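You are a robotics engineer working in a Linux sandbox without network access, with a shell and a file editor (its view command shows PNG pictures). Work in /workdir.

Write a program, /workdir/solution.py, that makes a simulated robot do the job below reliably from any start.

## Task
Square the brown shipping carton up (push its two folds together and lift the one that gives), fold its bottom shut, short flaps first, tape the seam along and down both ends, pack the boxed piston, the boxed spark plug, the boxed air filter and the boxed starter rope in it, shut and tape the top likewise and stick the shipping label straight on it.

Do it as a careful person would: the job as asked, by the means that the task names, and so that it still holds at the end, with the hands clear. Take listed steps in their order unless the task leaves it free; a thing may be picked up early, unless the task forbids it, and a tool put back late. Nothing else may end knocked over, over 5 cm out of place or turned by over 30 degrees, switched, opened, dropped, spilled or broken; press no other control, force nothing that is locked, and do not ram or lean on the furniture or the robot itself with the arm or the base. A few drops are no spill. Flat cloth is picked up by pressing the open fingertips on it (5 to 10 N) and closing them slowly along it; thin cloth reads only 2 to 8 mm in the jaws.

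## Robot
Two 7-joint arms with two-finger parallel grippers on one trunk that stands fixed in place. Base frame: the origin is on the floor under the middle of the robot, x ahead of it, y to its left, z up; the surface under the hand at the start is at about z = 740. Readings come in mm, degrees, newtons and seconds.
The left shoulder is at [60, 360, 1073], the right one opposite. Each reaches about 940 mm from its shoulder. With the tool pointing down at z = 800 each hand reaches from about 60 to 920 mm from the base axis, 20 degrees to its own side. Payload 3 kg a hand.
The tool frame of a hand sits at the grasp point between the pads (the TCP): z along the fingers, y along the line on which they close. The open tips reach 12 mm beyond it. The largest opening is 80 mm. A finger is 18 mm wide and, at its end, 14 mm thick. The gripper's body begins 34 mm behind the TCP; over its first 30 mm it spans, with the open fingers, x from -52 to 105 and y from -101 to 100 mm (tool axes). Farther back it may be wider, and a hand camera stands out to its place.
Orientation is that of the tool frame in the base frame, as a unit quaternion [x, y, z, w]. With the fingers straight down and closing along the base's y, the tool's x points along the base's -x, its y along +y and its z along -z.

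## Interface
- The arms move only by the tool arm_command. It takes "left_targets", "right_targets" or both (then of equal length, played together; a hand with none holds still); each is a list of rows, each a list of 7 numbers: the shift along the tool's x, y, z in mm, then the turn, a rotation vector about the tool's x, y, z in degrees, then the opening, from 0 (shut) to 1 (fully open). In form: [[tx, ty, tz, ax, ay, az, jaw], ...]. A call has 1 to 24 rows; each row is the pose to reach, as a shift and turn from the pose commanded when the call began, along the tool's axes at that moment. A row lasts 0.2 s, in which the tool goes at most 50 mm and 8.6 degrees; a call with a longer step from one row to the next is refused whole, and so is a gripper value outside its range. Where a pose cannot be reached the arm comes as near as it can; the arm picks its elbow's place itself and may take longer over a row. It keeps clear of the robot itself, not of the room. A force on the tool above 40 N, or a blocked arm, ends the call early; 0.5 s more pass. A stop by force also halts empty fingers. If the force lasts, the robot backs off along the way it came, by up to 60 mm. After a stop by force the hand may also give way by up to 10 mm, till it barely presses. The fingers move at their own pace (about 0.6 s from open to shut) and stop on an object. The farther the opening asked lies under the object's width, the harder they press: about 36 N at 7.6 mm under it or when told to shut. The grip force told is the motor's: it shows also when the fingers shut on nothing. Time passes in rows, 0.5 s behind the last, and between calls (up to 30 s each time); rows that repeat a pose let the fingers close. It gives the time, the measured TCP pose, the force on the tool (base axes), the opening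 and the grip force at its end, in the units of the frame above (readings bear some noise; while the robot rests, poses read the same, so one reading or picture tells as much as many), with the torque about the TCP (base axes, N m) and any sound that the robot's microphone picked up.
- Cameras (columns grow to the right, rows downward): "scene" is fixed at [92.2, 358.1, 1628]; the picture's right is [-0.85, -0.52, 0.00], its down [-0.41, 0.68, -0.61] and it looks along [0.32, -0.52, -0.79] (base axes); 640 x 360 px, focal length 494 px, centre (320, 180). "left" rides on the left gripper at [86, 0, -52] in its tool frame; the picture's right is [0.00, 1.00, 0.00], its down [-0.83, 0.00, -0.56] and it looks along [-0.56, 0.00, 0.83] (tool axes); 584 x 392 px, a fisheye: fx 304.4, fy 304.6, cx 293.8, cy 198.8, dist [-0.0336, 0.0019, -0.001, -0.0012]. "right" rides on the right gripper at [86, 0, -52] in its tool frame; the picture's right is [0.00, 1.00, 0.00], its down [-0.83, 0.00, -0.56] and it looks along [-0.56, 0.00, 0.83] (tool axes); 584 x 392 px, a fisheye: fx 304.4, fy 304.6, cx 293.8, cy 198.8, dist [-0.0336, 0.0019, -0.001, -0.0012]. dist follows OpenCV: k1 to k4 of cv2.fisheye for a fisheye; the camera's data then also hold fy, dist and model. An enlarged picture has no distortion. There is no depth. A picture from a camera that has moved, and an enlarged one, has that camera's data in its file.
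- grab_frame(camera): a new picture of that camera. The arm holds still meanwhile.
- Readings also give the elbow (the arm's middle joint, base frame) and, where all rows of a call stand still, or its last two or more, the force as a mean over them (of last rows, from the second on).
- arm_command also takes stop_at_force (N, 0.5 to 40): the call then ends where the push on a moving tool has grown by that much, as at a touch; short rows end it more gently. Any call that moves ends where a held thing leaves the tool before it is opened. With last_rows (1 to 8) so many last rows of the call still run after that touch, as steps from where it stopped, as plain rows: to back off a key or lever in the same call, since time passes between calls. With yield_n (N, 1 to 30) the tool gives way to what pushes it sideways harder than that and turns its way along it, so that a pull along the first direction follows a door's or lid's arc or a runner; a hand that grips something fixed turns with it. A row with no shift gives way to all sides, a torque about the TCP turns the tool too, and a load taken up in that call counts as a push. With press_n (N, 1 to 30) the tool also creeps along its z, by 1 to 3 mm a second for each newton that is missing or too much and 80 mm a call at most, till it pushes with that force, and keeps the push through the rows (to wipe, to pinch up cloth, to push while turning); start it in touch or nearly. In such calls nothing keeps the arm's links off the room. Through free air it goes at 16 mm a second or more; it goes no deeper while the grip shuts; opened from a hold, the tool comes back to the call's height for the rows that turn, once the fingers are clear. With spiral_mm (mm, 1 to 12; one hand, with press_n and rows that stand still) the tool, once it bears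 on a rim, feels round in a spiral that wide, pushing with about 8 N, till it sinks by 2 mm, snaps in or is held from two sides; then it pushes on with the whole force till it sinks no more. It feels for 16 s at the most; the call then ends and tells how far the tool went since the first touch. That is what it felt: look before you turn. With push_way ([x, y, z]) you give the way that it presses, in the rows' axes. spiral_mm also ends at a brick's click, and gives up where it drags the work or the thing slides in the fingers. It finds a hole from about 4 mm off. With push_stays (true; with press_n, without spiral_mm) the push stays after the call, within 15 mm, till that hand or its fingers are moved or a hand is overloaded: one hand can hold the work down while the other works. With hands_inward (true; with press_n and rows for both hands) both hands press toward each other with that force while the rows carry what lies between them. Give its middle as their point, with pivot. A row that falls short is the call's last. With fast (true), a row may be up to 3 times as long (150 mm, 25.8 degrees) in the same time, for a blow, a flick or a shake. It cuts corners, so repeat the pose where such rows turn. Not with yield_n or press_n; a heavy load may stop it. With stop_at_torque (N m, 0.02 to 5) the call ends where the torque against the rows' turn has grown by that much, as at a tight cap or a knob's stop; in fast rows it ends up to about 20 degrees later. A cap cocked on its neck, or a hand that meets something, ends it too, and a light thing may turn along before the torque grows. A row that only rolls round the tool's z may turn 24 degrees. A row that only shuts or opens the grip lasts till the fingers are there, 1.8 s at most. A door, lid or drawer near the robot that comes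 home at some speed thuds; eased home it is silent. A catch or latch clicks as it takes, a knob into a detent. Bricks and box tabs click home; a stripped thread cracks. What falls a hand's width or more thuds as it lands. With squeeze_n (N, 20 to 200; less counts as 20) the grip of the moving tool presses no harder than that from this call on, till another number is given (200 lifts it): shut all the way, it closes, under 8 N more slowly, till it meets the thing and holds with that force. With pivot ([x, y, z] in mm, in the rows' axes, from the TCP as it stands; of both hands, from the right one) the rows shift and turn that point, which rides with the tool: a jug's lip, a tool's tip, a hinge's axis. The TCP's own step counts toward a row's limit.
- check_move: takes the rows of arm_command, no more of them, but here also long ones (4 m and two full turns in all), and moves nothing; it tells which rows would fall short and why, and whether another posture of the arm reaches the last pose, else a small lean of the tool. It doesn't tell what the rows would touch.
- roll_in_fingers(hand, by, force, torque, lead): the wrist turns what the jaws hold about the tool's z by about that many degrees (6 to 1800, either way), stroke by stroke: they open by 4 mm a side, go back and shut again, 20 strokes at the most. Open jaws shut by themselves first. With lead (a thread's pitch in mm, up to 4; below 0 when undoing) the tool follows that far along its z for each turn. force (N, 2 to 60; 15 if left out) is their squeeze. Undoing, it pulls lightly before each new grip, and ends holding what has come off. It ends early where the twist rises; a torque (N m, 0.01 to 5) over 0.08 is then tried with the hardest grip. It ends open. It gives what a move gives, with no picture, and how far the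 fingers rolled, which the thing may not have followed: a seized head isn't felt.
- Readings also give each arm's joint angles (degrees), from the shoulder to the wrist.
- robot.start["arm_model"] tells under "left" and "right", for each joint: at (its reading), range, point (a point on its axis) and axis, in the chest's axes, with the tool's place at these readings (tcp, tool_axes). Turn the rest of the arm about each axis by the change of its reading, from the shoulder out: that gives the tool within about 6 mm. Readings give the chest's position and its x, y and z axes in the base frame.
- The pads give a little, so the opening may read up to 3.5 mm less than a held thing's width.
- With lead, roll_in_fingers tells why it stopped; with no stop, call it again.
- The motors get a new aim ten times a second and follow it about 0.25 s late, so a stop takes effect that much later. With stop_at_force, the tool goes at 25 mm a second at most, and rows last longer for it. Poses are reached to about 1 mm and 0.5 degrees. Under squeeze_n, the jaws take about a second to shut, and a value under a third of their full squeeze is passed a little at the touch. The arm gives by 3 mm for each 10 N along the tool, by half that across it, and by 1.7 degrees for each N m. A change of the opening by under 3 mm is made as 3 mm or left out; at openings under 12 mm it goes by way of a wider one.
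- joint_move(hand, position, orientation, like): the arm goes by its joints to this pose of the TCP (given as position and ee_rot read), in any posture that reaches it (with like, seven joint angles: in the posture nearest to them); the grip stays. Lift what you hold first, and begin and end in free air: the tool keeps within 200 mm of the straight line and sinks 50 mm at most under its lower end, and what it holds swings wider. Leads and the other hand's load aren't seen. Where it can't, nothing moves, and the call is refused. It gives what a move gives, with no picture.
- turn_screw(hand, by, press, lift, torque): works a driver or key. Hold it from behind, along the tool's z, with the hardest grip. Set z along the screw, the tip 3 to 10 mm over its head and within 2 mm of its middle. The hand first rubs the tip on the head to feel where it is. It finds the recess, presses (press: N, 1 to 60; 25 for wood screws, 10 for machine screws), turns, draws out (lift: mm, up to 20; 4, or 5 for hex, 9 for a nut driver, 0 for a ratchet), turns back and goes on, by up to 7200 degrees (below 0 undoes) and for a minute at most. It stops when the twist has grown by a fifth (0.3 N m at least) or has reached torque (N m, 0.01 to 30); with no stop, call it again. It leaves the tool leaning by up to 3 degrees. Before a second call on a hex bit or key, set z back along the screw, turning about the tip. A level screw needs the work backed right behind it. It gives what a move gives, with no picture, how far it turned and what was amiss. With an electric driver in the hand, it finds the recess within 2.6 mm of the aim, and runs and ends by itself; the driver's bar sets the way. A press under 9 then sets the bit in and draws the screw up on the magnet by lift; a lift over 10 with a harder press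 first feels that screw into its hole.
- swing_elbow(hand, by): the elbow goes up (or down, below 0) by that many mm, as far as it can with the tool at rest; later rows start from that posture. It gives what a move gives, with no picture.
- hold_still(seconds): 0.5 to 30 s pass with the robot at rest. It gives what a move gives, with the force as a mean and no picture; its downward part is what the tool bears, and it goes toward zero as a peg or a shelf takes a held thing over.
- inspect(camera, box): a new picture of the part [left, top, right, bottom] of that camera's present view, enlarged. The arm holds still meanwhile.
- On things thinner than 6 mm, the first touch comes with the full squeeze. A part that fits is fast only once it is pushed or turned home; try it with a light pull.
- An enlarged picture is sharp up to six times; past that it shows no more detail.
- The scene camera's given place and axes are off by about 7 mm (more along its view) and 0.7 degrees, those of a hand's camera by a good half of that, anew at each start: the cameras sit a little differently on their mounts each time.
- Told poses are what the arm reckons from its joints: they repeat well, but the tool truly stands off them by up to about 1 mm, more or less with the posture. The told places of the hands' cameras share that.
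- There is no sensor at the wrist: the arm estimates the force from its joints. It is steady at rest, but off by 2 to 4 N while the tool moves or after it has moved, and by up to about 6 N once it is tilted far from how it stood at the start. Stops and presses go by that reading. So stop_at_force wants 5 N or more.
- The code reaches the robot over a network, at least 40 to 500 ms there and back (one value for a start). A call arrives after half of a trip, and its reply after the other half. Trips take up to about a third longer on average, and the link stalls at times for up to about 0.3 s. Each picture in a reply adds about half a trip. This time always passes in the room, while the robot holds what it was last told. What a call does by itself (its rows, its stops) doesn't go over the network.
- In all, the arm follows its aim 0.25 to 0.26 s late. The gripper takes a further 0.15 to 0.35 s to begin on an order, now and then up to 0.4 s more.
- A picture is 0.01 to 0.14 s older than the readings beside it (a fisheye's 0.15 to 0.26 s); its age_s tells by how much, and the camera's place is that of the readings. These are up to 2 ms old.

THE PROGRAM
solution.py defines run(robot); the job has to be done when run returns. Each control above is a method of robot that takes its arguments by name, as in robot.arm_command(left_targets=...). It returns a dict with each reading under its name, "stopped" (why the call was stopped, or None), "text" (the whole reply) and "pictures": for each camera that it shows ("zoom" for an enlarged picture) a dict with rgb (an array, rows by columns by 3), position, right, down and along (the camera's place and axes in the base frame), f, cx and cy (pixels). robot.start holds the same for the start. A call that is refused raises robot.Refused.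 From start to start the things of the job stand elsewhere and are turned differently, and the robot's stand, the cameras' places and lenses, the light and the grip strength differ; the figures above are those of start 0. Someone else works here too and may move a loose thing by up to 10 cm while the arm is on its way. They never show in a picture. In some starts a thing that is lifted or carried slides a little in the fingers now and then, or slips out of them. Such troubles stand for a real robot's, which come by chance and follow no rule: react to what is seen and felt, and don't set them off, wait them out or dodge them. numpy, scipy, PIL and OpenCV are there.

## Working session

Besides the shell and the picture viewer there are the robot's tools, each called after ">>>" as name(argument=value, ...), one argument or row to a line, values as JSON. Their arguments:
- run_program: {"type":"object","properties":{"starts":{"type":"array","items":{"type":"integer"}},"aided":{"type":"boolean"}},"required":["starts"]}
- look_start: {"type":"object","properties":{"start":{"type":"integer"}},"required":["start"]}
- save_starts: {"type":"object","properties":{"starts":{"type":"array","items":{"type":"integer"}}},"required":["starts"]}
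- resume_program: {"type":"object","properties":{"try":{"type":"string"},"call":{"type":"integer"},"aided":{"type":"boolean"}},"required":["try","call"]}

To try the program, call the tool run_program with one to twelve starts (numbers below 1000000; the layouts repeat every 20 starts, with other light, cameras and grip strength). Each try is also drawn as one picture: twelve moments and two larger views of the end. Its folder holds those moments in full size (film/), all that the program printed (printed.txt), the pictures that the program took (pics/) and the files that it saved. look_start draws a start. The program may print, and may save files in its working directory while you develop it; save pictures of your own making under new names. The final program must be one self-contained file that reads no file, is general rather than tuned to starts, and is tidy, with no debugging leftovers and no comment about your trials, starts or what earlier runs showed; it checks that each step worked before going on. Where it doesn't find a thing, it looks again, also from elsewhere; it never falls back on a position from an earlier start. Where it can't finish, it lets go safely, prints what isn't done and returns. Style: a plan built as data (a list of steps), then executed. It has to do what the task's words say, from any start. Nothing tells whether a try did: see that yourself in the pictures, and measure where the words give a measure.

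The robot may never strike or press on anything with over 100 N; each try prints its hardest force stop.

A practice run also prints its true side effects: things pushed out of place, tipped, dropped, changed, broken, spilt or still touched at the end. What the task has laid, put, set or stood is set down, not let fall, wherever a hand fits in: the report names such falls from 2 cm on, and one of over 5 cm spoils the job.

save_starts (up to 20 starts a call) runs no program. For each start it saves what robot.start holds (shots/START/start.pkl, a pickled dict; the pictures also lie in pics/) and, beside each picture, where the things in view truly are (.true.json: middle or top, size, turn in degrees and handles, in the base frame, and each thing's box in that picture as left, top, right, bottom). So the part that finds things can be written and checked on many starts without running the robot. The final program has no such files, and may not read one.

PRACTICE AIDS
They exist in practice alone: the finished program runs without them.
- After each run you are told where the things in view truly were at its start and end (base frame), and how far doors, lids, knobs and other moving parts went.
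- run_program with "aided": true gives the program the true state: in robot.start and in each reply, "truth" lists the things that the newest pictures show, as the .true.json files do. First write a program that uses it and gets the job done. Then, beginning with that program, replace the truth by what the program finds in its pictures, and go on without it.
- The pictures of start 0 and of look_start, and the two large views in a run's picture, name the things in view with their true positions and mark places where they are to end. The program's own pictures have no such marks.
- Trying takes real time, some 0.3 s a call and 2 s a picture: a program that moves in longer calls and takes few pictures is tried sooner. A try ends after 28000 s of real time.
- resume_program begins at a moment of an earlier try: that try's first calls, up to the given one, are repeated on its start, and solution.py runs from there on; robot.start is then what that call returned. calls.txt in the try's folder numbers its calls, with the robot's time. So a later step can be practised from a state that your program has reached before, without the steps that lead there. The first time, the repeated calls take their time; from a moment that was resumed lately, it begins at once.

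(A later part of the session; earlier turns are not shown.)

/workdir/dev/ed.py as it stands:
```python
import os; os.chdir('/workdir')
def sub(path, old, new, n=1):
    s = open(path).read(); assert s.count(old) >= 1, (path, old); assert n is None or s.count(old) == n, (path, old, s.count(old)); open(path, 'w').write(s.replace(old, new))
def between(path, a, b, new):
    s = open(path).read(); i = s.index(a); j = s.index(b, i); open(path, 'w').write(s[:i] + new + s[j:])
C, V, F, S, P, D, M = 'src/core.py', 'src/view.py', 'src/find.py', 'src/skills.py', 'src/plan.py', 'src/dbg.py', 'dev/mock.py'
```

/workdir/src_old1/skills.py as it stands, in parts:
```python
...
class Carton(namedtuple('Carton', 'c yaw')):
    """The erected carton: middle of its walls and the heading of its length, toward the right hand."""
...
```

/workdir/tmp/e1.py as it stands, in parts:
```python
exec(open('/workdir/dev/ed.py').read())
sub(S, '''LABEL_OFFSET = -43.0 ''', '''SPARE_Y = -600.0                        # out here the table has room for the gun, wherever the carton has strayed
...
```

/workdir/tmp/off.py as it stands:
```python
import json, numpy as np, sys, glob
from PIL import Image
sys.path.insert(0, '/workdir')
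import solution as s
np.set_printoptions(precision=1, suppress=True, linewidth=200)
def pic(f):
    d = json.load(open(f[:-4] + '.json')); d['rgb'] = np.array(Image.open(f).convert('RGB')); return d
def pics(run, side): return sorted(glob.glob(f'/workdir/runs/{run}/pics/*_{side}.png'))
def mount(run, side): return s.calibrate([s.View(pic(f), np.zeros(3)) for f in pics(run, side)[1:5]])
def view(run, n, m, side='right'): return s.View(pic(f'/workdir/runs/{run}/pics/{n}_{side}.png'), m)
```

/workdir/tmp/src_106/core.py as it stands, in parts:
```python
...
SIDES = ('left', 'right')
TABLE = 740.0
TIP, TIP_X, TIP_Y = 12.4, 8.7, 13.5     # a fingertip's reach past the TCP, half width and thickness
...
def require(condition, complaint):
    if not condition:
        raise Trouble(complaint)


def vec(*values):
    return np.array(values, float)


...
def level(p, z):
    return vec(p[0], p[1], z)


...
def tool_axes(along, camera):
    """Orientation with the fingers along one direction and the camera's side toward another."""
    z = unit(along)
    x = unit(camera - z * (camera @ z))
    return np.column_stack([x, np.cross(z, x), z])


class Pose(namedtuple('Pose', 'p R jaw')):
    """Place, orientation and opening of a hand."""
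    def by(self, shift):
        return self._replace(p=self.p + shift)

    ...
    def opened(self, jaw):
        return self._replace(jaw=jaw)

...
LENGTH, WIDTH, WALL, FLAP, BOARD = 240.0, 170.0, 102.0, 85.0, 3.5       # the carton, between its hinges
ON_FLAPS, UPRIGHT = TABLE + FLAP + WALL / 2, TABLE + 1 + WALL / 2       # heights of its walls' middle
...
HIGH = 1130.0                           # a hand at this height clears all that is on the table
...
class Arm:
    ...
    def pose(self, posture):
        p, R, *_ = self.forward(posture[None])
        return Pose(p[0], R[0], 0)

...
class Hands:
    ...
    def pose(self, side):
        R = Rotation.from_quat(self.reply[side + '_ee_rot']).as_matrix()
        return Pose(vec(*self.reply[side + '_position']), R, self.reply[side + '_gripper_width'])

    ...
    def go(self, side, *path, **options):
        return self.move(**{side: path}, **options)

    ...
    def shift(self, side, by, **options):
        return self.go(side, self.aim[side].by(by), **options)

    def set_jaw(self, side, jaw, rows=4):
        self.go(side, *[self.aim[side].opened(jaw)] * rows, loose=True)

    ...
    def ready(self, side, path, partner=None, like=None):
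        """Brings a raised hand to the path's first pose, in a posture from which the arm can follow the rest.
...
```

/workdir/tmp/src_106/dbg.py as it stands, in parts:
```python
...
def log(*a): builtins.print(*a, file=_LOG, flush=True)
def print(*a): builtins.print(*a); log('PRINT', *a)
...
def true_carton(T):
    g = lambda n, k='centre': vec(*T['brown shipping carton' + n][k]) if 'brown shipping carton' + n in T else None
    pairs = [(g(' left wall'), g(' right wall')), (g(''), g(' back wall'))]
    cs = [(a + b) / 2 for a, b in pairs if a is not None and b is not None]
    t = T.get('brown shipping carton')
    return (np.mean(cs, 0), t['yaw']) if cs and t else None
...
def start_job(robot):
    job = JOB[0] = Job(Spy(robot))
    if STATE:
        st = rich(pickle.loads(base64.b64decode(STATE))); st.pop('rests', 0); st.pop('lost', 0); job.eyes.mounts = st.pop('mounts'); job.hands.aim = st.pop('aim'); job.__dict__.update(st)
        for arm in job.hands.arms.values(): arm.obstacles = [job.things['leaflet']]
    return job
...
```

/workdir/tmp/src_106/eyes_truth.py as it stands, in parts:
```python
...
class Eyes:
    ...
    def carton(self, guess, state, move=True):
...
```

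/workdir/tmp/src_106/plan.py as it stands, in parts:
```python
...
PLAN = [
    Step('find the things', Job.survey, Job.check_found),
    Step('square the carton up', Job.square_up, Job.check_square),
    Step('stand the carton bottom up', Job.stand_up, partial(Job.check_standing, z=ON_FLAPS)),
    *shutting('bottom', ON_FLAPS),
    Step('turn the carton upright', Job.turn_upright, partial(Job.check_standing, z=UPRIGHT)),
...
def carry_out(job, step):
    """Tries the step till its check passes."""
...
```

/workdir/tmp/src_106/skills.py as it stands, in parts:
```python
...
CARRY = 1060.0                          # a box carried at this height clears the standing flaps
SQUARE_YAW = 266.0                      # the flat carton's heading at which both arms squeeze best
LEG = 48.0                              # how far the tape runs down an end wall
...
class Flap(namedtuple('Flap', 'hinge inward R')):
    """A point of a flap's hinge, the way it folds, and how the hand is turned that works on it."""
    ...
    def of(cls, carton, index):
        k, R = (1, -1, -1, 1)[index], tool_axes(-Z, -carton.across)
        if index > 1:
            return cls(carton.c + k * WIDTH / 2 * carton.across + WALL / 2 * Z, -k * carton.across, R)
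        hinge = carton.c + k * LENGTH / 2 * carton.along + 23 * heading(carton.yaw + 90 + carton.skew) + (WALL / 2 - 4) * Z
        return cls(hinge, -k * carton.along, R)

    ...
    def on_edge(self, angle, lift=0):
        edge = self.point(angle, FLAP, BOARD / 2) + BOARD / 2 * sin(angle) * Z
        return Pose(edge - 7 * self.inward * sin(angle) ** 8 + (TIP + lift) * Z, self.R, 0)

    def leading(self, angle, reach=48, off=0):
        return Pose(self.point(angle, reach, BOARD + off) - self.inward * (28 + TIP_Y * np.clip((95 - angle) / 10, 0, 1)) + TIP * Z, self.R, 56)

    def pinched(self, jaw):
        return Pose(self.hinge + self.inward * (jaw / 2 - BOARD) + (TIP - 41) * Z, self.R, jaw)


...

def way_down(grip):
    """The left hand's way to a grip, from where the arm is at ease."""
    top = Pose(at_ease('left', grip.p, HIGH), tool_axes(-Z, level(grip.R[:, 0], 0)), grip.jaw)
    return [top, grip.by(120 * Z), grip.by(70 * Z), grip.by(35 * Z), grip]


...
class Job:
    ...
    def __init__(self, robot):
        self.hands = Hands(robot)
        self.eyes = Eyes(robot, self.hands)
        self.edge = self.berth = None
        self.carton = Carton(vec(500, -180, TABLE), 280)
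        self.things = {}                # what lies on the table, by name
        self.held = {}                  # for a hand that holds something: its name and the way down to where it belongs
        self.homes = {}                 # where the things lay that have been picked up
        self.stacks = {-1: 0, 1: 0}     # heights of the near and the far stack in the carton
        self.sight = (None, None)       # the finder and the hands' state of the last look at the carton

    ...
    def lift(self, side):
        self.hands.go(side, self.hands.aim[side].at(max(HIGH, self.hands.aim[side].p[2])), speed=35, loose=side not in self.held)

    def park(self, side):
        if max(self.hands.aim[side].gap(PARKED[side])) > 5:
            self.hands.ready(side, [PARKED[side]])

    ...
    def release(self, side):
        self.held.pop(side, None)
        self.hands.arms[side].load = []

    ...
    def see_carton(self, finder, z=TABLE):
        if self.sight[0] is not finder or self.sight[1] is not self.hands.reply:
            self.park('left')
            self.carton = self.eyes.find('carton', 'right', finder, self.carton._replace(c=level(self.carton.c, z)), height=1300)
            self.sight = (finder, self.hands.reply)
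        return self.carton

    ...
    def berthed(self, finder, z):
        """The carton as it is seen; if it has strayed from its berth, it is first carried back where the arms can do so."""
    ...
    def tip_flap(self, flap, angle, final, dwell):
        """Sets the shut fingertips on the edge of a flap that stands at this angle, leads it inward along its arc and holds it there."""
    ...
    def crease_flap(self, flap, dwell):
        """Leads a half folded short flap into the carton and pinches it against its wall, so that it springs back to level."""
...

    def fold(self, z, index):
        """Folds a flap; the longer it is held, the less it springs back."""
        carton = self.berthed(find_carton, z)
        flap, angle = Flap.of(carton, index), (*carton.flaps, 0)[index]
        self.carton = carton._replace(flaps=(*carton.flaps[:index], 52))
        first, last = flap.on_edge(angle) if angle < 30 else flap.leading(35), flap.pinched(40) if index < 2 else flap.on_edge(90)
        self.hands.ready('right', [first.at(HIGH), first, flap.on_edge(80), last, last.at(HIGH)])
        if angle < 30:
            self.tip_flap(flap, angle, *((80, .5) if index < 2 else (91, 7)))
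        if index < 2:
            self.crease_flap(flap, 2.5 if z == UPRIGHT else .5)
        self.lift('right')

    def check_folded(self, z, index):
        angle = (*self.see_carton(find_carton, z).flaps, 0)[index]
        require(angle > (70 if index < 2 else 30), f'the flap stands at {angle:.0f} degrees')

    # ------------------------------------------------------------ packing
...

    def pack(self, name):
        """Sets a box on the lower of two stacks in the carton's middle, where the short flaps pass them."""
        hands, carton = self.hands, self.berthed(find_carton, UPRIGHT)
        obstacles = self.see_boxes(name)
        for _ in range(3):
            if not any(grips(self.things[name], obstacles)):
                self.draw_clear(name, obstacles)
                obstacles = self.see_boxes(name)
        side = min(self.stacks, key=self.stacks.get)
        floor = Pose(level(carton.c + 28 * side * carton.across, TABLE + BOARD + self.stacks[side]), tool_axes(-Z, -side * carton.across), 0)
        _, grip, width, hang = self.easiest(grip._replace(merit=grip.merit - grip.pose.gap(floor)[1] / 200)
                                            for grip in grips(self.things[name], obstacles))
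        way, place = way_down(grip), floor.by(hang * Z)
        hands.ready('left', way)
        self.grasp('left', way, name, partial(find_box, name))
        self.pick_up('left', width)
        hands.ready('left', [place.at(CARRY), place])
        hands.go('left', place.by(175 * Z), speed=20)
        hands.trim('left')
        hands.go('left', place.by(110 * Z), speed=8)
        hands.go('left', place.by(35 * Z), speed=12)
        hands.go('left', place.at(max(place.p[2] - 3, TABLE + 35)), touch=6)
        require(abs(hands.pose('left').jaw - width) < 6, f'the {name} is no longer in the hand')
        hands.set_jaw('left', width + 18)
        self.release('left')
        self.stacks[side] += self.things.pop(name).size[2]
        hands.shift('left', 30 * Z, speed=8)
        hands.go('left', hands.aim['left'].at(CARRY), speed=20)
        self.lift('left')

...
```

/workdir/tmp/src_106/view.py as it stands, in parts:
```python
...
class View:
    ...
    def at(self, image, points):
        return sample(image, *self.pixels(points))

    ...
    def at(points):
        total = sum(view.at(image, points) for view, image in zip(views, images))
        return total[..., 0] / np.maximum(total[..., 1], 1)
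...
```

```bash
cd /workdir; cat > tmp/e2.py <<'E'
exec(open('/workdir/dev/ed.py').read())
sub(S, '''        self.sight = (None, None) ''', '''        self.folding = False            # whether a fold has been begun and not finished
        self.sight = (None, None) ''')
sub(S, '''    def fold(self, z, index):
''', '''    def ease_stack(self, carton, flap):
        """With the fingertips on it, draws the uppermost box out of the way of a short flap."""
        hands, side = self.hands, max(self.stacks, key=self.stacks.get)
        top = Pose(level(carton.c + 28 * side * carton.across, TABLE + BOARD + self.stacks[side] + TIP), tool_axes(-Z, -side * carton.across), 0)
        hands.ready('right', [top.at(HIGH), top, top.at(HIGH)])
        hands.go('right', top.by(60 * Z), speed=20)
        hands.go('right', top.by(-4 * Z), touch=12)
        hands.shift('right', 10 * flap.inward, speed=3)
        hands.shift('right', 20 * Z, speed=8)
        self.lift('right')

    def fold(self, z, index):
''')
sub(S, '''        self.carton = carton._replace(flaps=(*carton.flaps[:index], 52))
''', '''        if self.folding and z == UPRIGHT and index < 2 and angle >= 30:
            self.ease_stack(carton, flap)
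        self.carton, self.folding = carton._replace(flaps=(*carton.flaps[:index], 52)), True
''')
sub(S, '''            self.crease_flap(flap, 2.5 if z == UPRIGHT else .5)
        self.lift('right')

    def check_folded(self, z, index):
''', '''            self.crease_flap(flap, 2.5 if z == UPRIGHT else .5)
        self.folding = False
        self.lift('right')

    def check_folded(self, z, index):
        require(not self.folding, 'the fold is not finished')
''')
sub(S, '''        self.stacks[side] += self.things.pop(name).size[2]
''', '''        self.stacks[side] += self.things.pop(name).size[2]
        for jaw in (width - 3, width + 18):         # centres the box, now that it has settled
            hands.set_jaw('left', jaw)
''')
E
python3 tmp/e2.py; sed -n '383,421p' runs/106_start1119/calls.txt | awk '{printf "%s %s %s; ", $1,$2,substr($4,1,4)}'; ls -d runs/*19 | tail -5; for d in $(ls -d runs/*19 | tail -5); do ls $d/s13.pkl 2>/dev/null; done
```

```text
383 797.5 arm_; 384 799.5 arm_; 385 801.7 arm_; 386 803.3 arm_; 387 806.7 arm_; 388 810.8 arm_; 389 812.2 arm_; 390 814.6 arm_; 391 816.6 arm_; 392 818.5 arm_; 393 820.1 arm_; 394 821.5 arm_; 395 824.0 arm_; 396 825.0 arm_; 397 829.5 join; 398 830.4 arm_; 399 832.6 arm_; 400 833.7 hold; 401 833.8 grab; 402 836.3 join; 403 837.9 arm_; 404 839.5 arm_; 405 840.6 arm_; 406 841.8 arm_; 407 844.6 arm_; 408 847.2 arm_; 409 848.3 hold; 410 850.6 arm_; 411 852.8 arm_; 412 857.0 arm_; 413 859.8 arm_; 414 862.8 hold; 415 865.0 arm_; 416 866.4 arm_; 417 868.0 arm_; 418 870.7 arm_; 419 871.8 hold; 420 871.9 grab; 421 874.8 arm_; runs/068_start419
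runs/089_start619
runs/096_start819
runs/101_start919
runs/106_start1119
runs/068_start419/s13.pkl
runs/089_start619/s13.pkl
runs/096_start819/s13.pkl
```

```bash
cd /workdir; cat > tmp/e3.py <<'E'
exec(open('/workdir/dev/ed.py').read())
between(S, "    def ease_stack(self, carton, flap):", "    def check_folded", '''    def ease_stack(self, carton, way):
        """With the left fingertips on it, draws the uppermost box a little along the way, out from under a short flap."""
        hands, side = self.hands, max(self.stacks, key=self.stacks.get)
        top = on_stack(carton, side, self.stacks[side] + TIP)
        self.park('right')
        hands.ready('left', [top.at(CARRY), top])
        hands.go('left', top.by(60 * Z), speed=15)
        hands.go('left', top.by(-4 * Z), touch=12)
        hands.shift('left', 10 * way, speed=3)
        hands.shift('left', 20 * Z, speed=8)
        self.lift('left')

    def fold(self, z, index):
        """Folds a flap; the longer it is held, the less it springs back."""
        carton = self.berthed(find_carton, z)
        if self.folding and z == UPRIGHT and index < min(2, len(carton.flaps)):
            self.ease_stack(carton, Flap.of(carton, index).inward)
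            carton = self.see_carton(find_carton, z)
        flap, angle = Flap.of(carton, index), (*carton.flaps, 0)[index]
        self.carton, self.folding = carton._replace(flaps=(*carton.flaps[:index], 52)), True
        first, last = flap.on_edge(angle) if angle < 30 else flap.leading(35), flap.pinched(40) if index < 2 else flap.on_edge(90)
        self.hands.ready('right', [first.at(HIGH), first, flap.on_edge(80), last, last.at(HIGH)])
        if angle < 30:
            self.tip_flap(flap, angle, *((80, .5) if index < 2 else (91, 7)))
        if index < 2:
            self.crease_flap(flap, 2.5 if z == UPRIGHT else .5)
        self.folding = False
        self.lift('right')

''')
sub(S, "        floor = Pose(level(carton.c + 28 * side * carton.across, TABLE + BOARD + self.stacks[side]), tool_axes(-Z, -side * carton.across), 0)\n", "        floor = on_stack(carton, side, self.stacks[side])\n")
sub(S, '''def way_down(grip):''', '''def on_stack(carton, side, height):
    """The left hand's pose at this height over the carton's floor, at its near (-1) or far (1) stack."""
    return Pose(level(carton.c + 28 * side * carton.across, TABLE + BOARD + height), tool_axes(-Z, -side * carton.across), 0)


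def way_down(grip):''')
E
python3 tmp/e3.py; sed -n '/def ease_stack/,/def see_boxes/p' src/skills.py | grep -c "def "; src/mk -f; python3 - <<'E'
exec(open('/workdir/tmp/off.py').read())
R='106_start1119'; m = [mount(R,x).round(3).tolist() for x in ('left','right')]
open('/workdir/tmp/x1119.py','w').write(f'''MOUNTS, CENTRE = {m}, False
def run(robot):
    job = start_job(robot)
    job.eyes.mounts = {{'left': vec(*MOUNTS[0]), 'right': vec(*MOUNTS[1])}}
    h = job.hands
    h.aim = {{s: h.pose(s) for s in SIDES}}; h.aim['left'] = h.aim['left'].opened(0); h.aim['right'] = h.aim['right'].opened(80)
    job.carton = Carton(vec(519.6, -188, UPRIGHT), 236.7); job.things.pop('starter rope'); job.stacks = {{-1: 86, 1: 60}}
    log('left', h.pose('left').p, (h.pose('left').p - job.carton.c) @ job.carton.along, h.pose('left').jaw)
    h.set_jaw('left', 68)
    if CENTRE:
        for jaw in (47, 68): h.set_jaw('left', jaw)
    h.shift('left', 30 * Z, speed=8); h.go('left', h.aim['left'].at(CARRY), speed=20); job.lift('left')
    def rope():
        c = job.see_carton(find_carton, UPRIGHT); T = h.robot.T; t = T.get('boxed starter rope')
        log('ROPE', t and ((vec(*t['centre']) - true_carton(T)[0]) @ c.along, (vec(*t['centre']) - true_carton(T)[0]) @ c.across, t['centre'][2], t['tilt']))
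    rope()
    for i, step in list(enumerate(PLAN))[14:18]:
        log(f'== {{i}} {{step.name}} [{{job.hands.robot.t:.0f}}s]')
        if not carry_out(job, step): print('GAVE UP', step.name); return
        rope()
    print('done')
''')
E
src/mk 096_start819 13 -x tmp/x1119.py
```

```text
4
ok 1825 lines
resume 096_start819 317
ok 1977 lines
```

>>> resume_program(
  try="106_start1119",
  call=392,
  aided=true,
)

```text
start 1119: the program ran to its end; ended at 961 s after 71 calls; force stops 0; side effects: none; picture: runs/107_start1119/film.png
truly, at the start (base frame, mm): brown shipping carton middle [625.0, -93.0, 742.0], turned -107.0 degrees; boxed piston middle [496.0, 128.0, 768.0], turned 58.0 degrees; brown shipping carton inside top [582.0, -80.0, 828.0], turned -107.0 degrees; boxed spark plug middle [448.0, 313.0, 753.0], turned -64.0 degrees; boxed air filter middle [547.0, 308.0, 757.0], turned 109.0 degrees; boxed starter rope middle [579.0, 135.0, 755.0], turned -175.0 degrees; shipping label middle [676.0, 148.0, 815.0], turned -105.0 degrees; brown shipping carton back wall middle [576.0, -256.0, 752.0], turned to 178.0 degrees (shut 90.0, open 0.0); brown shipping carton back bottom flap middle [487.0, -229.0, 752.0], turned to 0.0 degrees (shut 90.0, open 0.0); brown shipping carton back top flap middle [666.0, -282.0, 752.0], turned to 0.0 degrees (shut 90.0, open 0.0); brown shipping carton right wall middle [566.0, -289.0, 745.0], turned to 2.0 degrees (shut 90.0, open 0.0); brown shipping carton left wall middle [635.0, -59.0, 749.0], turned to 2.0 degrees (shut 90.0, open 0.0); brown shipping carton front bottom flap middle [535.0, -66.0, 742.0], turned to 0.0 degrees (shut 90.0, open 0.0); label feeder middle [701.0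, 141.0, 777.0], turned -105.0 degrees; brown shipping carton front top flap middle [715.0, -120.0, 742.0], turned to 0.0 degrees (shut 90.0, open 0.0); brown shipping carton right bottom flap middle [480.0, -263.0, 745.0], turned to -0.0 degrees (shut 90.0, open 0.0)
truly, at the end (base frame, mm): brown shipping carton middle [589.0, -229.0, 792.0], turned -125.0 degrees; boxed piston middle [486.0, -155.0, 771.0], turned 144.0 degrees; brown shipping carton inside top [518.0, -179.0, 748.0], turned -125.0 degrees; boxed spark plug middle [547.0, -198.0, 756.0], turned -33.0 degrees; boxed air filter middle [552.0, -200.0, 786.0], turned 147.0 degrees; boxed starter rope middle [489.0, -152.0, 814.0], turned 55.0 degrees; shipping label middle [676.0, 148.0, 815.0], turned -105.0 degrees; brown shipping carton back top flap middle [471.0, -154.0, 870.0], turned to 51.9 degrees (shut 90.0, open 0.0); brown shipping carton front top flap middle [561.0, -209.0, 870.0], turned to 51.8 degrees (shut 90.0, open 0.0); brown shipping carton left top flap middle [563.0, -118.0, 839.0], turned to 89.8 degrees (shut 90.0, open 0.0); brown shipping carton right top flap middle [469.0, -245.0, 839.0], turned to 90.0 degrees (shut 90.0, open 0.0); brown shipping carton back wall middle [443.0, -134.0, 792.0], turned to 92.2 degrees (shut 90.0, open 0.0); brown shipping carton left wall middle [586.0, -82.0, 792.0], turned to 87.8 degrees (shut 90.0, open 0.0); brown shipping carton right wall middle [446.0, -281.0, 792.0], turned to 87.8 degrees (shut 90.0, open 0.0)
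truly, parts that move: brown shipping carton back wall turns from 90 (shut) to 0 (open) degrees: 178 at the start, 45 to 178 on the way, 92.2 at the end; brown shipping carton back bottom flap turns from 90 (shut) to 0 (open) degrees: 0 at the start, -1.5 to 90.3 on the way, 90 at the end; brown shipping carton back top flap turns from 90 (shut) to 0 (open) degrees: 0 at the start, -4 to 89 on the way, 51.9 at the end; brown shipping carton right wall turns from 90 (shut) to 0 (open) degrees: 2 at the start, 2 to 135 on the way, 87.8 at the end; brown shipping carton left wall turns from 90 (shut) to 0 (open) degrees: 2 at the start, 2 to 135 on the way, 87.8 at the end; brown shipping carton front bottom flap turns from 90 (shut) to 0 (open) degrees: 0 at the start, -1.6 to 90.3 on the way, 90 at the end; brown shipping carton front top flap turns from 90 (shut) to 0 (open) degrees: 0 at the start, -2.3 to 88.9 on the way, 51.8 at the end; brown shipping carton right bottom flap turns from 90 (shut) to 0 (open) degrees: -0 at the start, -0 to 157.2 on the way, 89.7 at the end
done
```

```bash
cd /workdir; grep "^left\|ROPE\|STOP\|carton\|crease_flap+" runs/107_start1119/log.txt | cut -c1-170 | head -24
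```

```text
left [ 496.7 -173.3  837.9] 0.28625432004368506 50.2
   v01 carton .25,.96 [ 520. -187.] 237.0 err [2.5 2.5] 0.0 skew 0 [] |  -123 90 lw=88 rw=88 0s
ROPE (np.float64(-8.38514374350823), np.float64(-39.423208448840185), 814.0, 0)
  . #19 crease_flap+3 | r z897 d[-0.4 -0.3 -0.5] F[ 0.8 -0.1  2.2] w56.4 | qr [50,-8,-46,155,-11,30,47]
  . #20 crease_flap+4 | r z819 d[0.7 1.2 2.1] F[3.3 1.5 7. ] w56.4 | qr [49,14,-35,150,26,20,23]
   STOP #21 stopped in row 7 (right hand): the held thing left the tool; the commanded pose is now the measured one
  . #22 crease_flap+5 | r z811 d[-0.3 -0.5  0.4] F[1.5 3.  2.2] w23.6 | qr [48,16,-33,150,28,19,22]
  . #22 crease_flap+5 | r z811 d[-0.3 -0.5  0.4] F[1.5 3.  2.2] w23.6 | qr [48,16,-33,150,28,19,22]
  . #24 crease_flap+7 | r z855 d[-0.8 -0.8 -0.8] F[ 0.  -0.3 -0.5] w56.4 | qr [55,8,-42,150,13,24,33]
  . #25 crease_flap+8 | r z966 d[-0.9 -0.6  0.2] F[-0.2  0.8 -0.3] w56.4 | qr [54,-15,-45,148,-15,44,54]
   v02 carton .20,.87/.28,.95 [ 524.6 -185.7] 234.1 err [0.9 1.3] -0.9 skew 4 [99.] |  -125 90 lw=88 rt=91 rw=88 0s
ROPE (np.float64(-8.031318651892217), np.float64(-40.06944497633787), 814.0, 0)
  . #38 crease_flap+3 | r z897 d[-0.4 -0.6  0.1] F[ 0.1 -0.8  0.8] w55.8 | qr [62,33,-39,108,28,49,45]
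  . #39 crease_flap+4 | r z818 d[-0.9 -0.3  1.1] F[-1.7 -1.1  5. ] w55.8 | qr [58,38,-34,113,33,39,40]
  . #40 crease_flap+5 | r z811 d[-0.7 -0.   0.5] F[-1.4 -3.2  0.6] w23.2 | qr [57,38,-33,113,33,38,39]
  . #42 crease_flap+7 | r z854 d[-0.9  0.2 -0.9] F[ 0.  -1.3 -0.2] w56.4 | qr [61,32,-38,117,30,41,40]
  . #43 crease_flap+8 | r z965 d[-0.7 -0.  -0.4] F[ 0.7 -0.9  0.4] w56.4 | qr [68,21,-47,115,19,52,47]
   v03 carton .25,.91/.34,.98 [ 519.  -182.7] 233.9 err [1.5 0.3] -1.1 skew 3 [101.  96.] |  -125 90 lt=90 lw=88 rt=90 rw=88 0s
ROPE (np.float64(-7.821872706571789), np.float64(-38.497640283037974), 814.0, 0)
   v04 carton .24,.92/.29,.98 [ 511.2 -177.9] 233.8 err [1.4 0.6] -0.2 skew 3 [102.  93.  55.] |  -126 90 bt=52 lt=90 lw=88 rt=90 rw=88 1s
ROPE (np.float64(-7.988049511310602), np.float64(-39.01286409640865), 814.0, 0)
   v05 carton .18,.95/.26,1.00 [ 517.1 -181.8] 234.3 err [ 1.1 -0.3] -0.7 skew 3 [86. 81. 51. 52.] |  -125 90 bt=52 ft=52 lt=90 lw=88 rt=90 rw=88 1s
ROPE (np.float64(-8.204323888186385), np.float64(-39.13999322352693), 814.0, 0)
```

```bash
cd /workdir; cat > tmp/e4.py <<'E'
exec(open('/workdir/dev/ed.py').read())
between(S, "        hands.go('left', place.at(max(place.p[2] - 3, TABLE + 35)), touch=6)", "        hands.shift('left', 30 * Z, speed=8)", '''        hands.go('left', place.at(max(place.p[2] - 3, DEEPEST)), touch=6)
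        require(abs(hands.pose('left').jaw - width) < 6, f'the {name} is no longer in the hand')
        hands.set_jaw('left', min(80, width + 28))
        self.release('left')
        self.stacks[side] += self.things.pop(name).size[2]
        self.centre_box(on_stack(carton, side, self.stacks[side] - 3), width)
''')
sub(S, "        hands.shift('left', 30 * Z, speed=8)\n        hands.go('left', hands.aim['left'].at(CARRY), speed=20)\n", "        hands.go('left', hands.aim['left'].at(CARRY), speed=20)\n")
sub(S, '''    def pack(self, name):
''', '''    def centre_box(self, middle, width):
        """A box that hung askew settles off the middle; the open left fingers go down beside it and bring it there."""
        hands = self.hands
        hands.go('left', middle.at(max(middle.p[2], DEEPEST)).opened(hands.aim['left'].jaw), touch=6)
        for jaw in (width - 3, width + 18):
            hands.set_jaw('left', jaw)
        hands.shift('left', 30 * Z, speed=8)

    def pack(self, name):
''')
sub(S, "SQUARE_YAW = ", "DEEPEST = TABLE + 35                    # how low the left hand goes in the carton\nSQUARE_YAW = ")
E
python3 tmp/e4.py; sed -n '/def centre_box/,/def check_packed/p' src/skills.py | tail -16
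python3 - <<'E'
p='/workdir/tmp/x1119.py'; t=open(p).read()
a=t.index("    h.set_jaw('left', 68)"); b=t.index("    def rope():")
t=t[:a]+'''    h.set_jaw('left', 78)
    job.centre_box(on_stack(job.carton, -1, 83).by(OFF * job.carton.along), 50)
    h.go('left', h.aim['left'].at(CARRY), speed=20); job.lift('left')
'''+t[b:]+'OFF = -8\n'
open(p,'w').write(t)
E
src/mk 096_start819 13 -x tmp/x1119.py
```

```text
        self.pick_up('left', width)
        hands.ready('left', [place.at(CARRY), place])
        hands.go('left', place.by(175 * Z), speed=20)
        hands.trim('left')
        hands.go('left', place.by(110 * Z), speed=8)
        hands.go('left', place.by(35 * Z), speed=12)
        hands.go('left', place.at(max(place.p[2] - 3, DEEPEST)), touch=6)
        require(abs(hands.pose('left').jaw - width) < 6, f'the {name} is no longer in the hand')
        hands.set_jaw('left', min(80, width + 28))
        self.release('left')
        self.stacks[side] += self.things.pop(name).size[2]
        self.centre_box(on_stack(carton, side, self.stacks[side] - 3), width)
        hands.go('left', hands.aim['left'].at(CARRY), speed=20)
        self.lift('left')

    def check_packed(self, name):
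resume 096_start819 317
ok 1984 lines
```

>>> resume_program(
  try="106_start1119",
  call=392,
  aided=true,
)

```text
start 1119: the program ran to its end; ended at 1018 s after 96 calls; force stops 1, the hardest at 54 N; side effects: none; picture: runs/108_start1119/film.png
truly, at the start (base frame, mm): brown shipping carton middle [625.0, -93.0, 742.0], turned -107.0 degrees; boxed piston middle [496.0, 128.0, 768.0], turned 58.0 degrees; brown shipping carton inside top [582.0, -80.0, 828.0], turned -107.0 degrees; boxed spark plug middle [448.0, 313.0, 753.0], turned -64.0 degrees; boxed air filter middle [547.0, 308.0, 757.0], turned 109.0 degrees; boxed starter rope middle [579.0, 135.0, 755.0], turned -175.0 degrees; shipping label middle [676.0, 148.0, 815.0], turned -105.0 degrees; brown shipping carton back wall middle [576.0, -256.0, 752.0], turned to 178.0 degrees (shut 90.0, open 0.0); brown shipping carton back bottom flap middle [487.0, -229.0, 752.0], turned to 0.0 degrees (shut 90.0, open 0.0); brown shipping carton back top flap middle [666.0, -282.0, 752.0], turned to 0.0 degrees (shut 90.0, open 0.0); brown shipping carton right wall middle [566.0, -289.0, 745.0], turned to 2.0 degrees (shut 90.0, open 0.0); brown shipping carton left wall middle [635.0, -59.0, 749.0], turned to 2.0 degrees (shut 90.0, open 0.0); brown shipping carton front bottom flap middle [535.0, -66.0, 742.0], turned to 0.0 degrees (shut 90.0, open 0.0); label feeder middle [701.0, 141.0, 777.0], turned -105.0 degrees; brown shipping carton front top flap middle [715.0, -120.0, 742.0], turned to 0.0 degrees (shut 90.0, open 0.0); brown shipping carton right bottom flap middle [480.0, -263.0, 745.0], turned to -0.0 degrees (shut 90.0, open 0.0)
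truly, at the end (base frame, mm): brown shipping carton middle [582.0, -246.0, 792.0], turned -127.0 degrees; boxed piston middle [482.0, -169.0, 771.0], turned 142.0 degrees; boxed air filter middle [545.0, -217.0, 787.0], turned 144.0 degrees; boxed starter rope middle [483.0, -168.0, 814.0], turned 53.0 degrees; shipping label middle [676.0, 148.0, 815.0], turned -105.0 degrees; brown shipping carton back top flap middle [468.0, -166.0, 870.0], turned to 51.7 degrees (shut 90.0, open 0.0); brown shipping carton front top flap middle [555.0, -225.0, 870.0], turned to 51.9 degrees (shut 90.0, open 0.0); brown shipping carton left top flap middle [561.0, -134.0, 839.0], turned to 89.9 degrees (shut 90.0, open 0.0); brown shipping carton right top flap middle [463.0, -257.0, 839.0], turned to 89.7 degrees (shut 90.0, open 0.0); brown shipping carton back wall middle [441.0, -145.0, 792.0], turned to 92.2 degrees (shut 90.0, open 0.0); brown shipping carton left wall middle [586.0, -99.0, 792.0], turned to 87.8 degrees (shut 90.0, open 0.0); brown shipping carton right wall middle [438.0, -292.0, 792.0], turned to 87.8 degrees (shut 90.0, open 0.0)
truly, parts that move: brown shipping carton back wall turns from 90 (shut) to 0 (open) degrees: 178 at the start, 92.2 to 178 on the way, 92.2 at the end; brown shipping carton back bottom flap turns from 90 (shut) to 0 (open) degrees: 0 at the start, 0 to 90 on the way, 90 at the end; brown shipping carton back top flap turns from 90 (shut) to 0 (open) degrees: 0 at the start, -3.1 to 88.9 on the way, 51.7 at the end; brown shipping carton right wall turns from 90 (shut) to 0 (open) degrees: 2 at the start, 2 to 87.8 on the way, 87.8 at the end; brown shipping carton left wall turns from 90 (shut) to 0 (open) degrees: 2 at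 the start, 2 to 87.8 on the way, 87.8 at the end; brown shipping carton front bottom flap turns from 90 (shut) to 0 (open) degrees: 0 at the start, 0 to 90.2 on the way, 90 at the end; brown shipping carton front top flap turns from 90 (shut) to 0 (open) degrees: 0 at the start, 0 to 89.1 on the way, 51.9 at the end; brown shipping carton right bottom flap turns from 90 (shut) to 0 (open) degrees: -0 at the start, -0 to 89.9 on the way, 89.7 at the end
Trying to fold the second short top flap: stopped in row 17 (right hand): the force on the tool passed its limit at 54 N (the readings are from after the stop); the commanded pose is now the measured one.
Trying to fold the second short top flap: the fold is not finished.
done
```

```bash
cd /workdir; grep "^left\|ROPE\|STOP\|carton\|centre_box\|ease_stack\|PRINT" runs/108_start1119/log.txt | cut -c1-150 | sed 's/np.float64//g' | head -32
```

```text
left [ 496.7 -173.3  837.9] 0.28625432004368506 50.2
  . #2 centre_box+3 | l z827 d[-0.2  0.9  0.4] F[-0.6 -0.6  1.3] w78.1 | ql [14,53,44,92,-44,54,-139]
  . #3 centre_box+5 | l z827 d[-0.2  1.   0.5] F[-0.3 -0.4  3. ] w49.3 | ql [14,53,44,92,-44,54,-139]
  . #4 centre_box+5 | l z827 d[-0.2  1.   0.5] F[-0.5 -0.6  0.5] w68.2 | ql [14,53,44,92,-44,54,-139]
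  . #5 centre_box+6 | l z856 d[-0.6  0.9 -0.2] F[-0.4  1.3  0. ] w68.2 | ql [13,51,46,92,-42,56,-140]
   v01 carton .25,.96 [ 519.6 -187.5] 236.9 err [2.1 2. ] -0.1 skew 0 [] |  -123 90 lw=88 rw=88 0s
ROPE ((-11.364815353696487), (-40.24103592076606), 814.0, 0)
   v02 carton .20,.88/.28,.96 [ 522.8 -188.1] 234.6 err [0.5 1.9] 0.6 skew 3 [99.] |  -126 90 lw=88 rt=90 rw=88 0s
ROPE ((-12.249699909591696), (-39.705255976066304), 814.0, 0)
   STOP #41 stopped in row 17 (right hand): the force on the tool passed its limit at 54 N (the readings are from after the stop); the commanded pose 
PRINT Trying to fold the second short top flap: stopped in row 17 (right hand): the force on the tool passed its limit at 54 N (the readings are from 
PRINT Trying to fold the second short top flap: the fold is not finished.
   v03 carton .27,.91/.32,.97 [ 514.1 -199.6] 233.6 err [0.8 1.4] -0.4 skew 2 [ 97. 107.] |  -126 90 lt=51 lw=88 rt=90 rw=88 0s
  . #52 ease_stack+6 | l z902 d[ 0.7 -0.3 -0.4] F[-1.2  0.7  0.1] w0.0 g28 T[-11. -17.  -7.] | ql [45,36,8,92,-6,52,-161]
  . #53 ease_stack+7 | l z842 d[ 0.6 -1.   3.9] F[-0.1  2.7  7.2] w0.0 g28 T[-9. 14. -3.] | ql [46,42,6,92,-6,47,-161]
  . #54 ease_stack+8 | l z843 d[2.5 0.8 5.3] F[4.  4.7 9.4] w0.0 g29 T[23.  9. -3.] | ql [47,42,6,91,-6,47,-160]
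  . #55 ease_stack+9 | l z858 d[-0.2 -0.5  0.4] F[0.6 0.2 0. ] w0.0 g28 T[18. -8. -1.] | ql [46,41,7,91,-6,48,-160]
   v04 carton .25,.91/.31,.98 [ 514.6 -199.8] 233.5 err [1.4 1.2] -0.5 skew 2 [ 96. 106.] |  -126 90 lt=51 lw=88 rt=90 rw=88 0s
   v05 carton .25,.91/.35,.98 [ 514.2 -196.4] 232.7 err [1.5 1.1] -0.3 skew 3 [ 97. 100.] |  -127 90 lt=90 lw=88 rt=90 rw=88 0s
ROPE ((-3.643147148642685), (-38.92993679487981), 814.0, 0)
   v06 carton .25,.92/.30,.98 [ 507.2 -192.1] 232.3 err [1.4 0.9] -0.7 skew 2 [99. 93. 52.] |  -127 90 bt=52 lt=90 lw=88 rt=90 rw=88 0s
ROPE ((-4.563614985935898), (-39.871492551196795), 814.0, 0)
   v07 carton .18,.95/.26,.99 [ 512.4 -194.6] 232.0 err [0.7 0.9] -1.0 skew 2 [91. 81. 55. 52.] |  -127 90 bt=52 ft=52 lt=90 lw=88 rt=90 rw=88 1s
ROPE ((-3.9433586014729127), (-39.58866533416085), 814.0, 0)
PRINT done
```

```bash
cd /workdir; src/mk >/dev/null; (python3 dev/mock.py 202 207 2>&1 | tail -3 | cut -c1-200) & (python3 dev/mock.py 219 211 2>&1 | tail -3 | cut -c1-200); wait; cp -r src tmp/src_109; src/mk -f; cp solution.py tmp/sol_109.py; python3 -m pyflakes solution.py 2>&1 | head -3
```

```text
    s.start = pickle.load(open(f'/workdir/shots/{n}/start.pkl', 'rb')); s.T = layout(n)
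                          ~~~~^^^^^^^^^^^^^^^^^^^^^^^^^^^^^^^^^^^^^^^
FileNotFoundError: [Errno 2] No such file or directory: '/workdir/shots/202/start.pkl'
    s.start = pickle.load(open(f'/workdir/shots/{n}/start.pkl', 'rb')); s.T = layout(n)
                          ~~~~^^^^^^^^^^^^^^^^^^^^^^^^^^^^^^^^^^^^^^^
FileNotFoundError: [Errno 2] No such file or directory: '/workdir/shots/219/start.pkl'
ok 1832 lines
python3.13: No module named pyflakes
```

```bash
cd /workdir; cat dev/mall; src/mk >/dev/null; (python3 dev/mock.py 2 7 2>&1 | tail -3 | cut -c1-200) & (python3 dev/mock.py 19 11 2>&1 | tail -3 | cut -c1-200); wait; src/mk -f; cmp solution.py tmp/sol_109.py
```

```text
#!/bin/bash
cd /workdir; export OMP_NUM_THREADS=1 OPENBLAS_NUM_THREADS=1
(python3 dev/mock.py 0 1 2 3 4 5 6 7 8 9 > tmp/m1 2>&1 &  python3 dev/mock.py 10 11 12 13 14 15 16 17 18 19 > tmp/m2 2>&1; wait); cat tmp/m1 tmp/m2 | cut -c1-${1:-260}
2 e230 t1045 c424 cpu26 [ 413. -197.]279>[60.  0.]272 L[89, 63] berth[ 452. -200.] L[89]
7 e430 t1039 c423 cpu23 [ 630. -130.]270>[-15.   0.]270 berth[ 532. -180.]
19 e380 t1075 c435 cpu26 [ 600. -174.]253>[-15. -15.]272 L[83] berth[ 515. -190.] DRAG starter rope L[83]
11 e330 t1044 c424 cpu23 [568. -65.]287>[-15. -15.]272 L[85] berth[ 498. -155.] L[85]
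ok 1832 lines
```

>>> run_program(
  starts=[1219,1202,1207,1209,1200,1218,1201,1203,1206,1210,1214,1217],
)

```text
start 1219: the program ran to its end; ended at 1373 s after 577 calls; force stops 0; side effects: none; picture: runs/109_start1219/film.png
truly, at the start (base frame, mm): brown shipping carton middle [625.0, -93.0, 742.0], turned -107.0 degrees; boxed piston middle [496.0, 128.0, 768.0], turned 58.0 degrees; brown shipping carton inside top [582.0, -80.0, 828.0], turned -107.0 degrees; boxed spark plug middle [448.0, 313.0, 753.0], turned -64.0 degrees; boxed air filter middle [547.0, 308.0, 757.0], turned 109.0 degrees; boxed starter rope middle [579.0, 135.0, 755.0], turned -175.0 degrees; shipping label middle [676.0, 148.0, 815.0], turned -105.0 degrees; label feeder middle [701.0, 141.0, 777.0], turned -105.0 degrees; brown shipping carton back bottom flap middle [487.0, -229.0, 752.0], turned to 0.0 degrees (shut 90.0, open 0.0); brown shipping carton back wall middle [576.0, -256.0, 752.0], turned to 178.0 degrees (shut 90.0, open 0.0); brown shipping carton front bottom flap middle [535.0, -66.0, 742.0], turned to 0.0 degrees (shut 90.0, open 0.0); brown shipping carton left bottom flap middle [549.0, -33.0, 749.0], turned to 0.0 degrees (shut 90.0, open 0.0); brown shipping carton back top flap middle [666.0, -282.0, 752.0], turned to 0.0 degrees (shut 90.0, open 0.0); brown shipping carton left wall middle [635.0, -59.0, 749.0], turned to 2.0 degrees (shut 90.0, open 0.0); brown shipping carton front top flap middle [715.0, -120.0, 742.0], turned to 0.0 degrees (shut 90.0, open 0.0); brown shipping carton left top flap middle [721.0, -85.0, 749.0], turned to 0.0 degrees (shut 90.0, open 0.0)
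truly, at the end (base frame, mm): brown shipping carton middle [585.0, -233.0, 792.0], turned -126.0 degrees; shipping label middle [479.0, -160.0, 845.0], turned 144.0 degrees; brown shipping carton right top flap middle [466.0, -248.0, 838.0], turned to 91.4 degrees (shut 90.0, open 0.0); red tape gun middle [600.0, -507.0, 769.0], turned 1.0 degrees; brown shipping carton right wall middle [441.0, -283.0, 792.0], turned to 87.8 degrees (shut 90.0, open 0.0); brown shipping carton front top flap middle [550.0, -208.0, 843.0], turned to 90.2 degrees (shut 90.0, open 0.0)
truly, parts that move: brown shipping carton back bottom flap turns from 90 (shut) to 0 (open) degrees: 0 at the start, -1.5 to 90.3 on the way, 90 at the end; brown shipping carton back wall turns from 90 (shut) to 0 (open) degrees: 178 at the start, 45 to 178 on the way, 92.2 at the end; brown shipping carton front bottom flap turns from 90 (shut) to 0 (open) degrees: 0 at the start, -1.8 to 90.3 on the way, 90 at the end; brown shipping carton left bottom flap turns from 90 (shut) to 0 (open) degrees: 0 at the start, -0.1 to 156.8 on the way, 89.7 at the end; brown shipping carton back top flap turns from 90 (shut) to 0 (open) degrees: 0 at the start, -3.8 to 90.3 on the way, 90.2 at the end; brown shipping carton left wall turns from 90 (shut) to 0 (open) degrees: 2 at the start, 2 to 135 on the way, 87.8 at the end; brown shipping carton front top flap turns from 90 (shut) to 0 (open) degrees: 0 at the start, -2.4 to 90.3 on the way, 90.2 at the end; brown shipping carton left top flap turns from 90 (shut) to 0 (open) degrees: 0 at the start, -0.3 to 157.7 on the way, 91.9 at the end
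The carton is packed, taped and labelled.

start 1202: the program ran to its end; ended at 1200 s after 552 calls; force stops 0; side effects: none; picture: runs/109_start1202/film.png
truly, at the start (base frame, mm): brown shipping carton middle [400.0, -113.0, 742.0], turned -81.0 degrees; boxed piston middle [337.0, 72.0, 768.0], turned -147.0 degrees; brown shipping carton inside top [356.0, -120.0, 828.0], turned -81.0 degrees; boxed spark plug middle [286.0, 224.0, 753.0], turned -74.0 degrees; boxed air filter middle [413.0, 319.0, 757.0], turned -176.0 degrees; boxed starter rope middle [450.0, 114.0, 755.0], turned 18.0 degrees; shipping label middle [567.0, 167.0, 815.0], turned -97.0 degrees; label feeder middle [593.0, 163.0, 777.0], turned -97.0 degrees; brown shipping carton back top flap middle [519.0, -266.0, 752.0], turned to 0.0 degrees (shut 90.0, open 0.0); carton leaflet middle [759.0, -203.0, 873.0], turned -102.0 degrees; brown shipping carton back wall middle [426.0, -280.0, 752.0], turned to 178.0 degrees (shut 90.0, open 0.0); brown shipping carton front top flap middle [492.0, -98.0, 742.0], turned to 0.0 degrees (shut 90.0, open 0.0); brown shipping carton left top flap middle [483.0, -64.0, 749.0], turned to 0.0 degrees (shut 90.0, open 0.0); brown shipping carton left wall middle [394.0, -78.0, 749.0], turned to 2.0 degrees (shut 90.0, open 0.0); brown shipping carton back bottom flap middle [334.0, -295.0, 752.0], turned to 0.0 degrees (shut 90.0, open 0.0); brown shipping carton front bottom flap middle [307.0, -127.0, 742.0], turned to 0.0 degrees (shut 90.0, open 0.0)
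truly, at the end (base frame, mm): brown shipping carton middle [528.0, -231.0, 792.0], turned -113.0 degrees; shipping label middle [408.0, -182.0, 845.0], turned 157.0 degrees; red tape gun middle [449.0, -510.0, 769.0], turned 1.0 degrees; brown shipping carton right top flap middle [415.0, -272.0, 839.0], turned to 90.5 degrees (shut 90.0, open 0.0); brown shipping carton right wall middle [399.0, -313.0, 792.0], turned to 87.8 degrees (shut 90.0, open 0.0); label feeder middle [593.0, 163.0, 777.0], turned -97.0 degrees; brown shipping carton front top flap middle [488.0, -214.0, 843.0], turned to 90.2 degrees (shut 90.0, open 0.0); brown shipping carton back top flap middle [405.0, -186.0, 843.0], turned to 90.2 degrees (shut 90.0, open 0.0)
truly, parts that move: brown shipping carton back top flap turns from 90 (shut) to 0 (open) degrees: 0 at the start, -3.9 to 90.3 on the way, 90.2 at the end; brown shipping carton back wall turns from 90 (shut) to 0 (open) degrees: 178 at the start, 45 to 178 on the way, 92.2 at the end; brown shipping carton front top flap turns from 90 (shut) to 0 (open) degrees: 0 at the start, -2.2 to 90.3 on the way, 90.2 at the end; brown shipping carton left top flap turns from 90 (shut) to 0 (open) degrees: 0 at the start, -0.3 to 156.1 on the way, 91.6 at the end; brown shipping carton left wall turns from 90 (shut) to 0 (open) degrees: 2 at the start, 2 to 135 on the way, 87.8 at the end; brown shipping carton back bottom flap turns from 90 (shut) to 0 (open) degrees: 0 at the start, -1.5 to 90.3 on the way, 90 at the end; brown shipping carton front bottom flap turns from 90 (shut) to 0 (open) degrees: 0 at the start, -1.5 to 90.3 on the way, 90 at the end; brown shipping carton right top flap turns from 90 (shut) to 0 (open) degrees: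 -0 at the start, -0 to 154 on the way, 90.5 at the end
The carton is packed, taped and labelled.

start 1207: the program ran to its end; ended at 463 s after 201 calls; force stops 1, the hardest at 40 N; side effects: parcel gun was pushed out of place; picture: runs/109_start1207/film.png
truly, at the start (base frame, mm): brown shipping carton middle [630.0, -45.0, 742.0], turned -90.0 degrees; boxed piston middle [482.0, 267.0, 768.0], turned -86.0 degrees; brown shipping carton inside top [585.0, -45.0, 828.0], turned -90.0 degrees; boxed spark plug middle [600.0, 364.0, 753.0], turned -82.0 degrees; boxed air filter middle [566.0, 221.0, 757.0], turned -174.0 degrees; boxed starter rope middle [736.0, 314.0, 755.0], turned 76.0 degrees; shipping label middle [770.0, 200.0, 815.0], turned -90.0 degrees; brown shipping carton back wall middle [630.0, -215.0, 752.0], turned to 178.0 degrees (shut 90.0, open 0.0); brown shipping carton back top flap middle [724.0, -215.0, 752.0], turned to 0.0 degrees (shut 90.0, open 0.0); brown shipping carton back bottom flap middle [536.0, -215.0, 752.0], turned to 0.0 degrees (shut 90.0, open 0.0); brown shipping carton left wall middle [630.0, -10.0, 749.0], turned to 2.0 degrees (shut 90.0, open 0.0); brown shipping carton front top flap middle [724.0, -45.0, 742.0], turned to 0.0 degrees (shut 90.0, open 0.0); brown shipping carton front bottom flap middle [536.0, -45.0, 742.0], turned to 0.0 degrees (shut 90.0, open 0.0); brown shipping carton left top flap middle [720.0, -10.0, 749.0], turned to 0.0 degrees (shut 90.0, open 0.0); brown shipping carton left bottom flap middle [540.0, -10.0, 749.0], turned to 0.0 degrees (shut 90.0, open 0.0); label feeder middle [796.0, 200.0, 777.0], turned -90.0 degrees
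truly, at the end (base frame, mm): brown shipping carton middle [646.0, -431.0, 742.0], turned -80.0 degrees; boxed piston middle [482.0, 267.0, 768.0], turned -86.0 degrees; brown shipping carton inside top [602.0, -438.0, 828.0], turned -80.0 degrees; boxed spark plug middle [600.0, 364.0, 753.0], turned -82.0 degrees; boxed air filter middle [566.0, 221.0, 757.0], turned -174.0 degrees; boxed starter rope middle [736.0, 314.0, 755.0], turned 76.0 degrees; shipping label middle [770.0, 200.0, 815.0], turned -90.0 degrees; brown shipping carton back bottom flap middle [558.0, -471.0, 914.0], turned to 0.1 degrees (shut 90.0, open 0.0); brown shipping carton back wall middle [650.0, -455.0, 914.0], turned to 98.3 degrees (shut 90.0, open 0.0); brown shipping carton right bottom flap middle [581.0, -578.0, 827.0], turned to 0.8 degrees (shut 90.0, open 0.0); brown shipping carton left bottom flap middle [538.0, -338.0, 828.0], turned to 0.0 degrees (shut 90.0, open 0.0); brown shipping carton right wall middle [669.0, -563.0, 828.0], turned to 81.7 degrees (shut 90.0, open 0.0); brown shipping carton back top flap middle [743.0, -438.0, 914.0], turned to 0.1 degrees (shut 90.0, open 0.0); brown shipping carton left wall middle [627.0, -323.0, 828.0], turned to 81.7 degrees (shut 90.0, open 0.0); brown shipping carton front bottom flap middle [554.0, -447.0, 742.0], turned to 0.6 degrees (shut 90.0, open 0.0)
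truly, parts that move: brown shipping carton back wall turns from 90 (shut) to 0 (open) degrees: 178 at the start, 45 to 178 on the way, 98.3 at the end; brown shipping carton back top flap turns from 90 (shut) to 0 (open) degrees: 0 at the start, 0 to 0.1 on the way, 0.1 at the end; brown shipping carton back bottom flap turns from 90 (shut) to 0 (open) degrees: 0 at the start, 0 to 0.1 on the way, 0.1 at the end; brown shipping carton left wall turns from 90 (shut) to 0 (open) degrees: 2 at the start, 2 to 135 on the way, 81.7 at the end; brown shipping carton front top flap turns from 90 (shut) to 0 (open) degrees: 0 at the start, 0 to 0.1 on the way, 0.1 at the end; brown shipping carton front bottom flap turns from 90 (shut) to 0 (open) degrees: 0 at the start, 0 to 0.6 on the way, 0.6 at the end; brown shipping carton left top flap turns from 90 (shut) to 0 (open) degrees: 0 at the start, 0 to 0 on the way, 0 at the end; brown shipping carton left bottom flap turns from 90 (shut) to 0 (open) degrees: 0 at the start, 0 to 0 on the way, 0 at the end
Trying to square the carton up: stopped in row 3 (left hand): the force on the tool passed its limit at 40 N (the readings are from after the stop); the commanded pose is now the measured one.
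Trying to square the carton up: the carton does not stay square.
Trying to square the carton up: the carton does not stay square.
Trying to square the carton up: the carton does not stay square.
Trying to square the carton up: the carton does not stay square.
Trying to square the carton up: the carton does not stay square.
Trying to square the carton up: the left arm has no posture for this.
Trying to stand the carton bottom up: the right arm has no posture for this.
Trying to stand the carton bottom up: the carton has not been turned.
Trying to stand the carton bottom up: the right arm has no posture for this.
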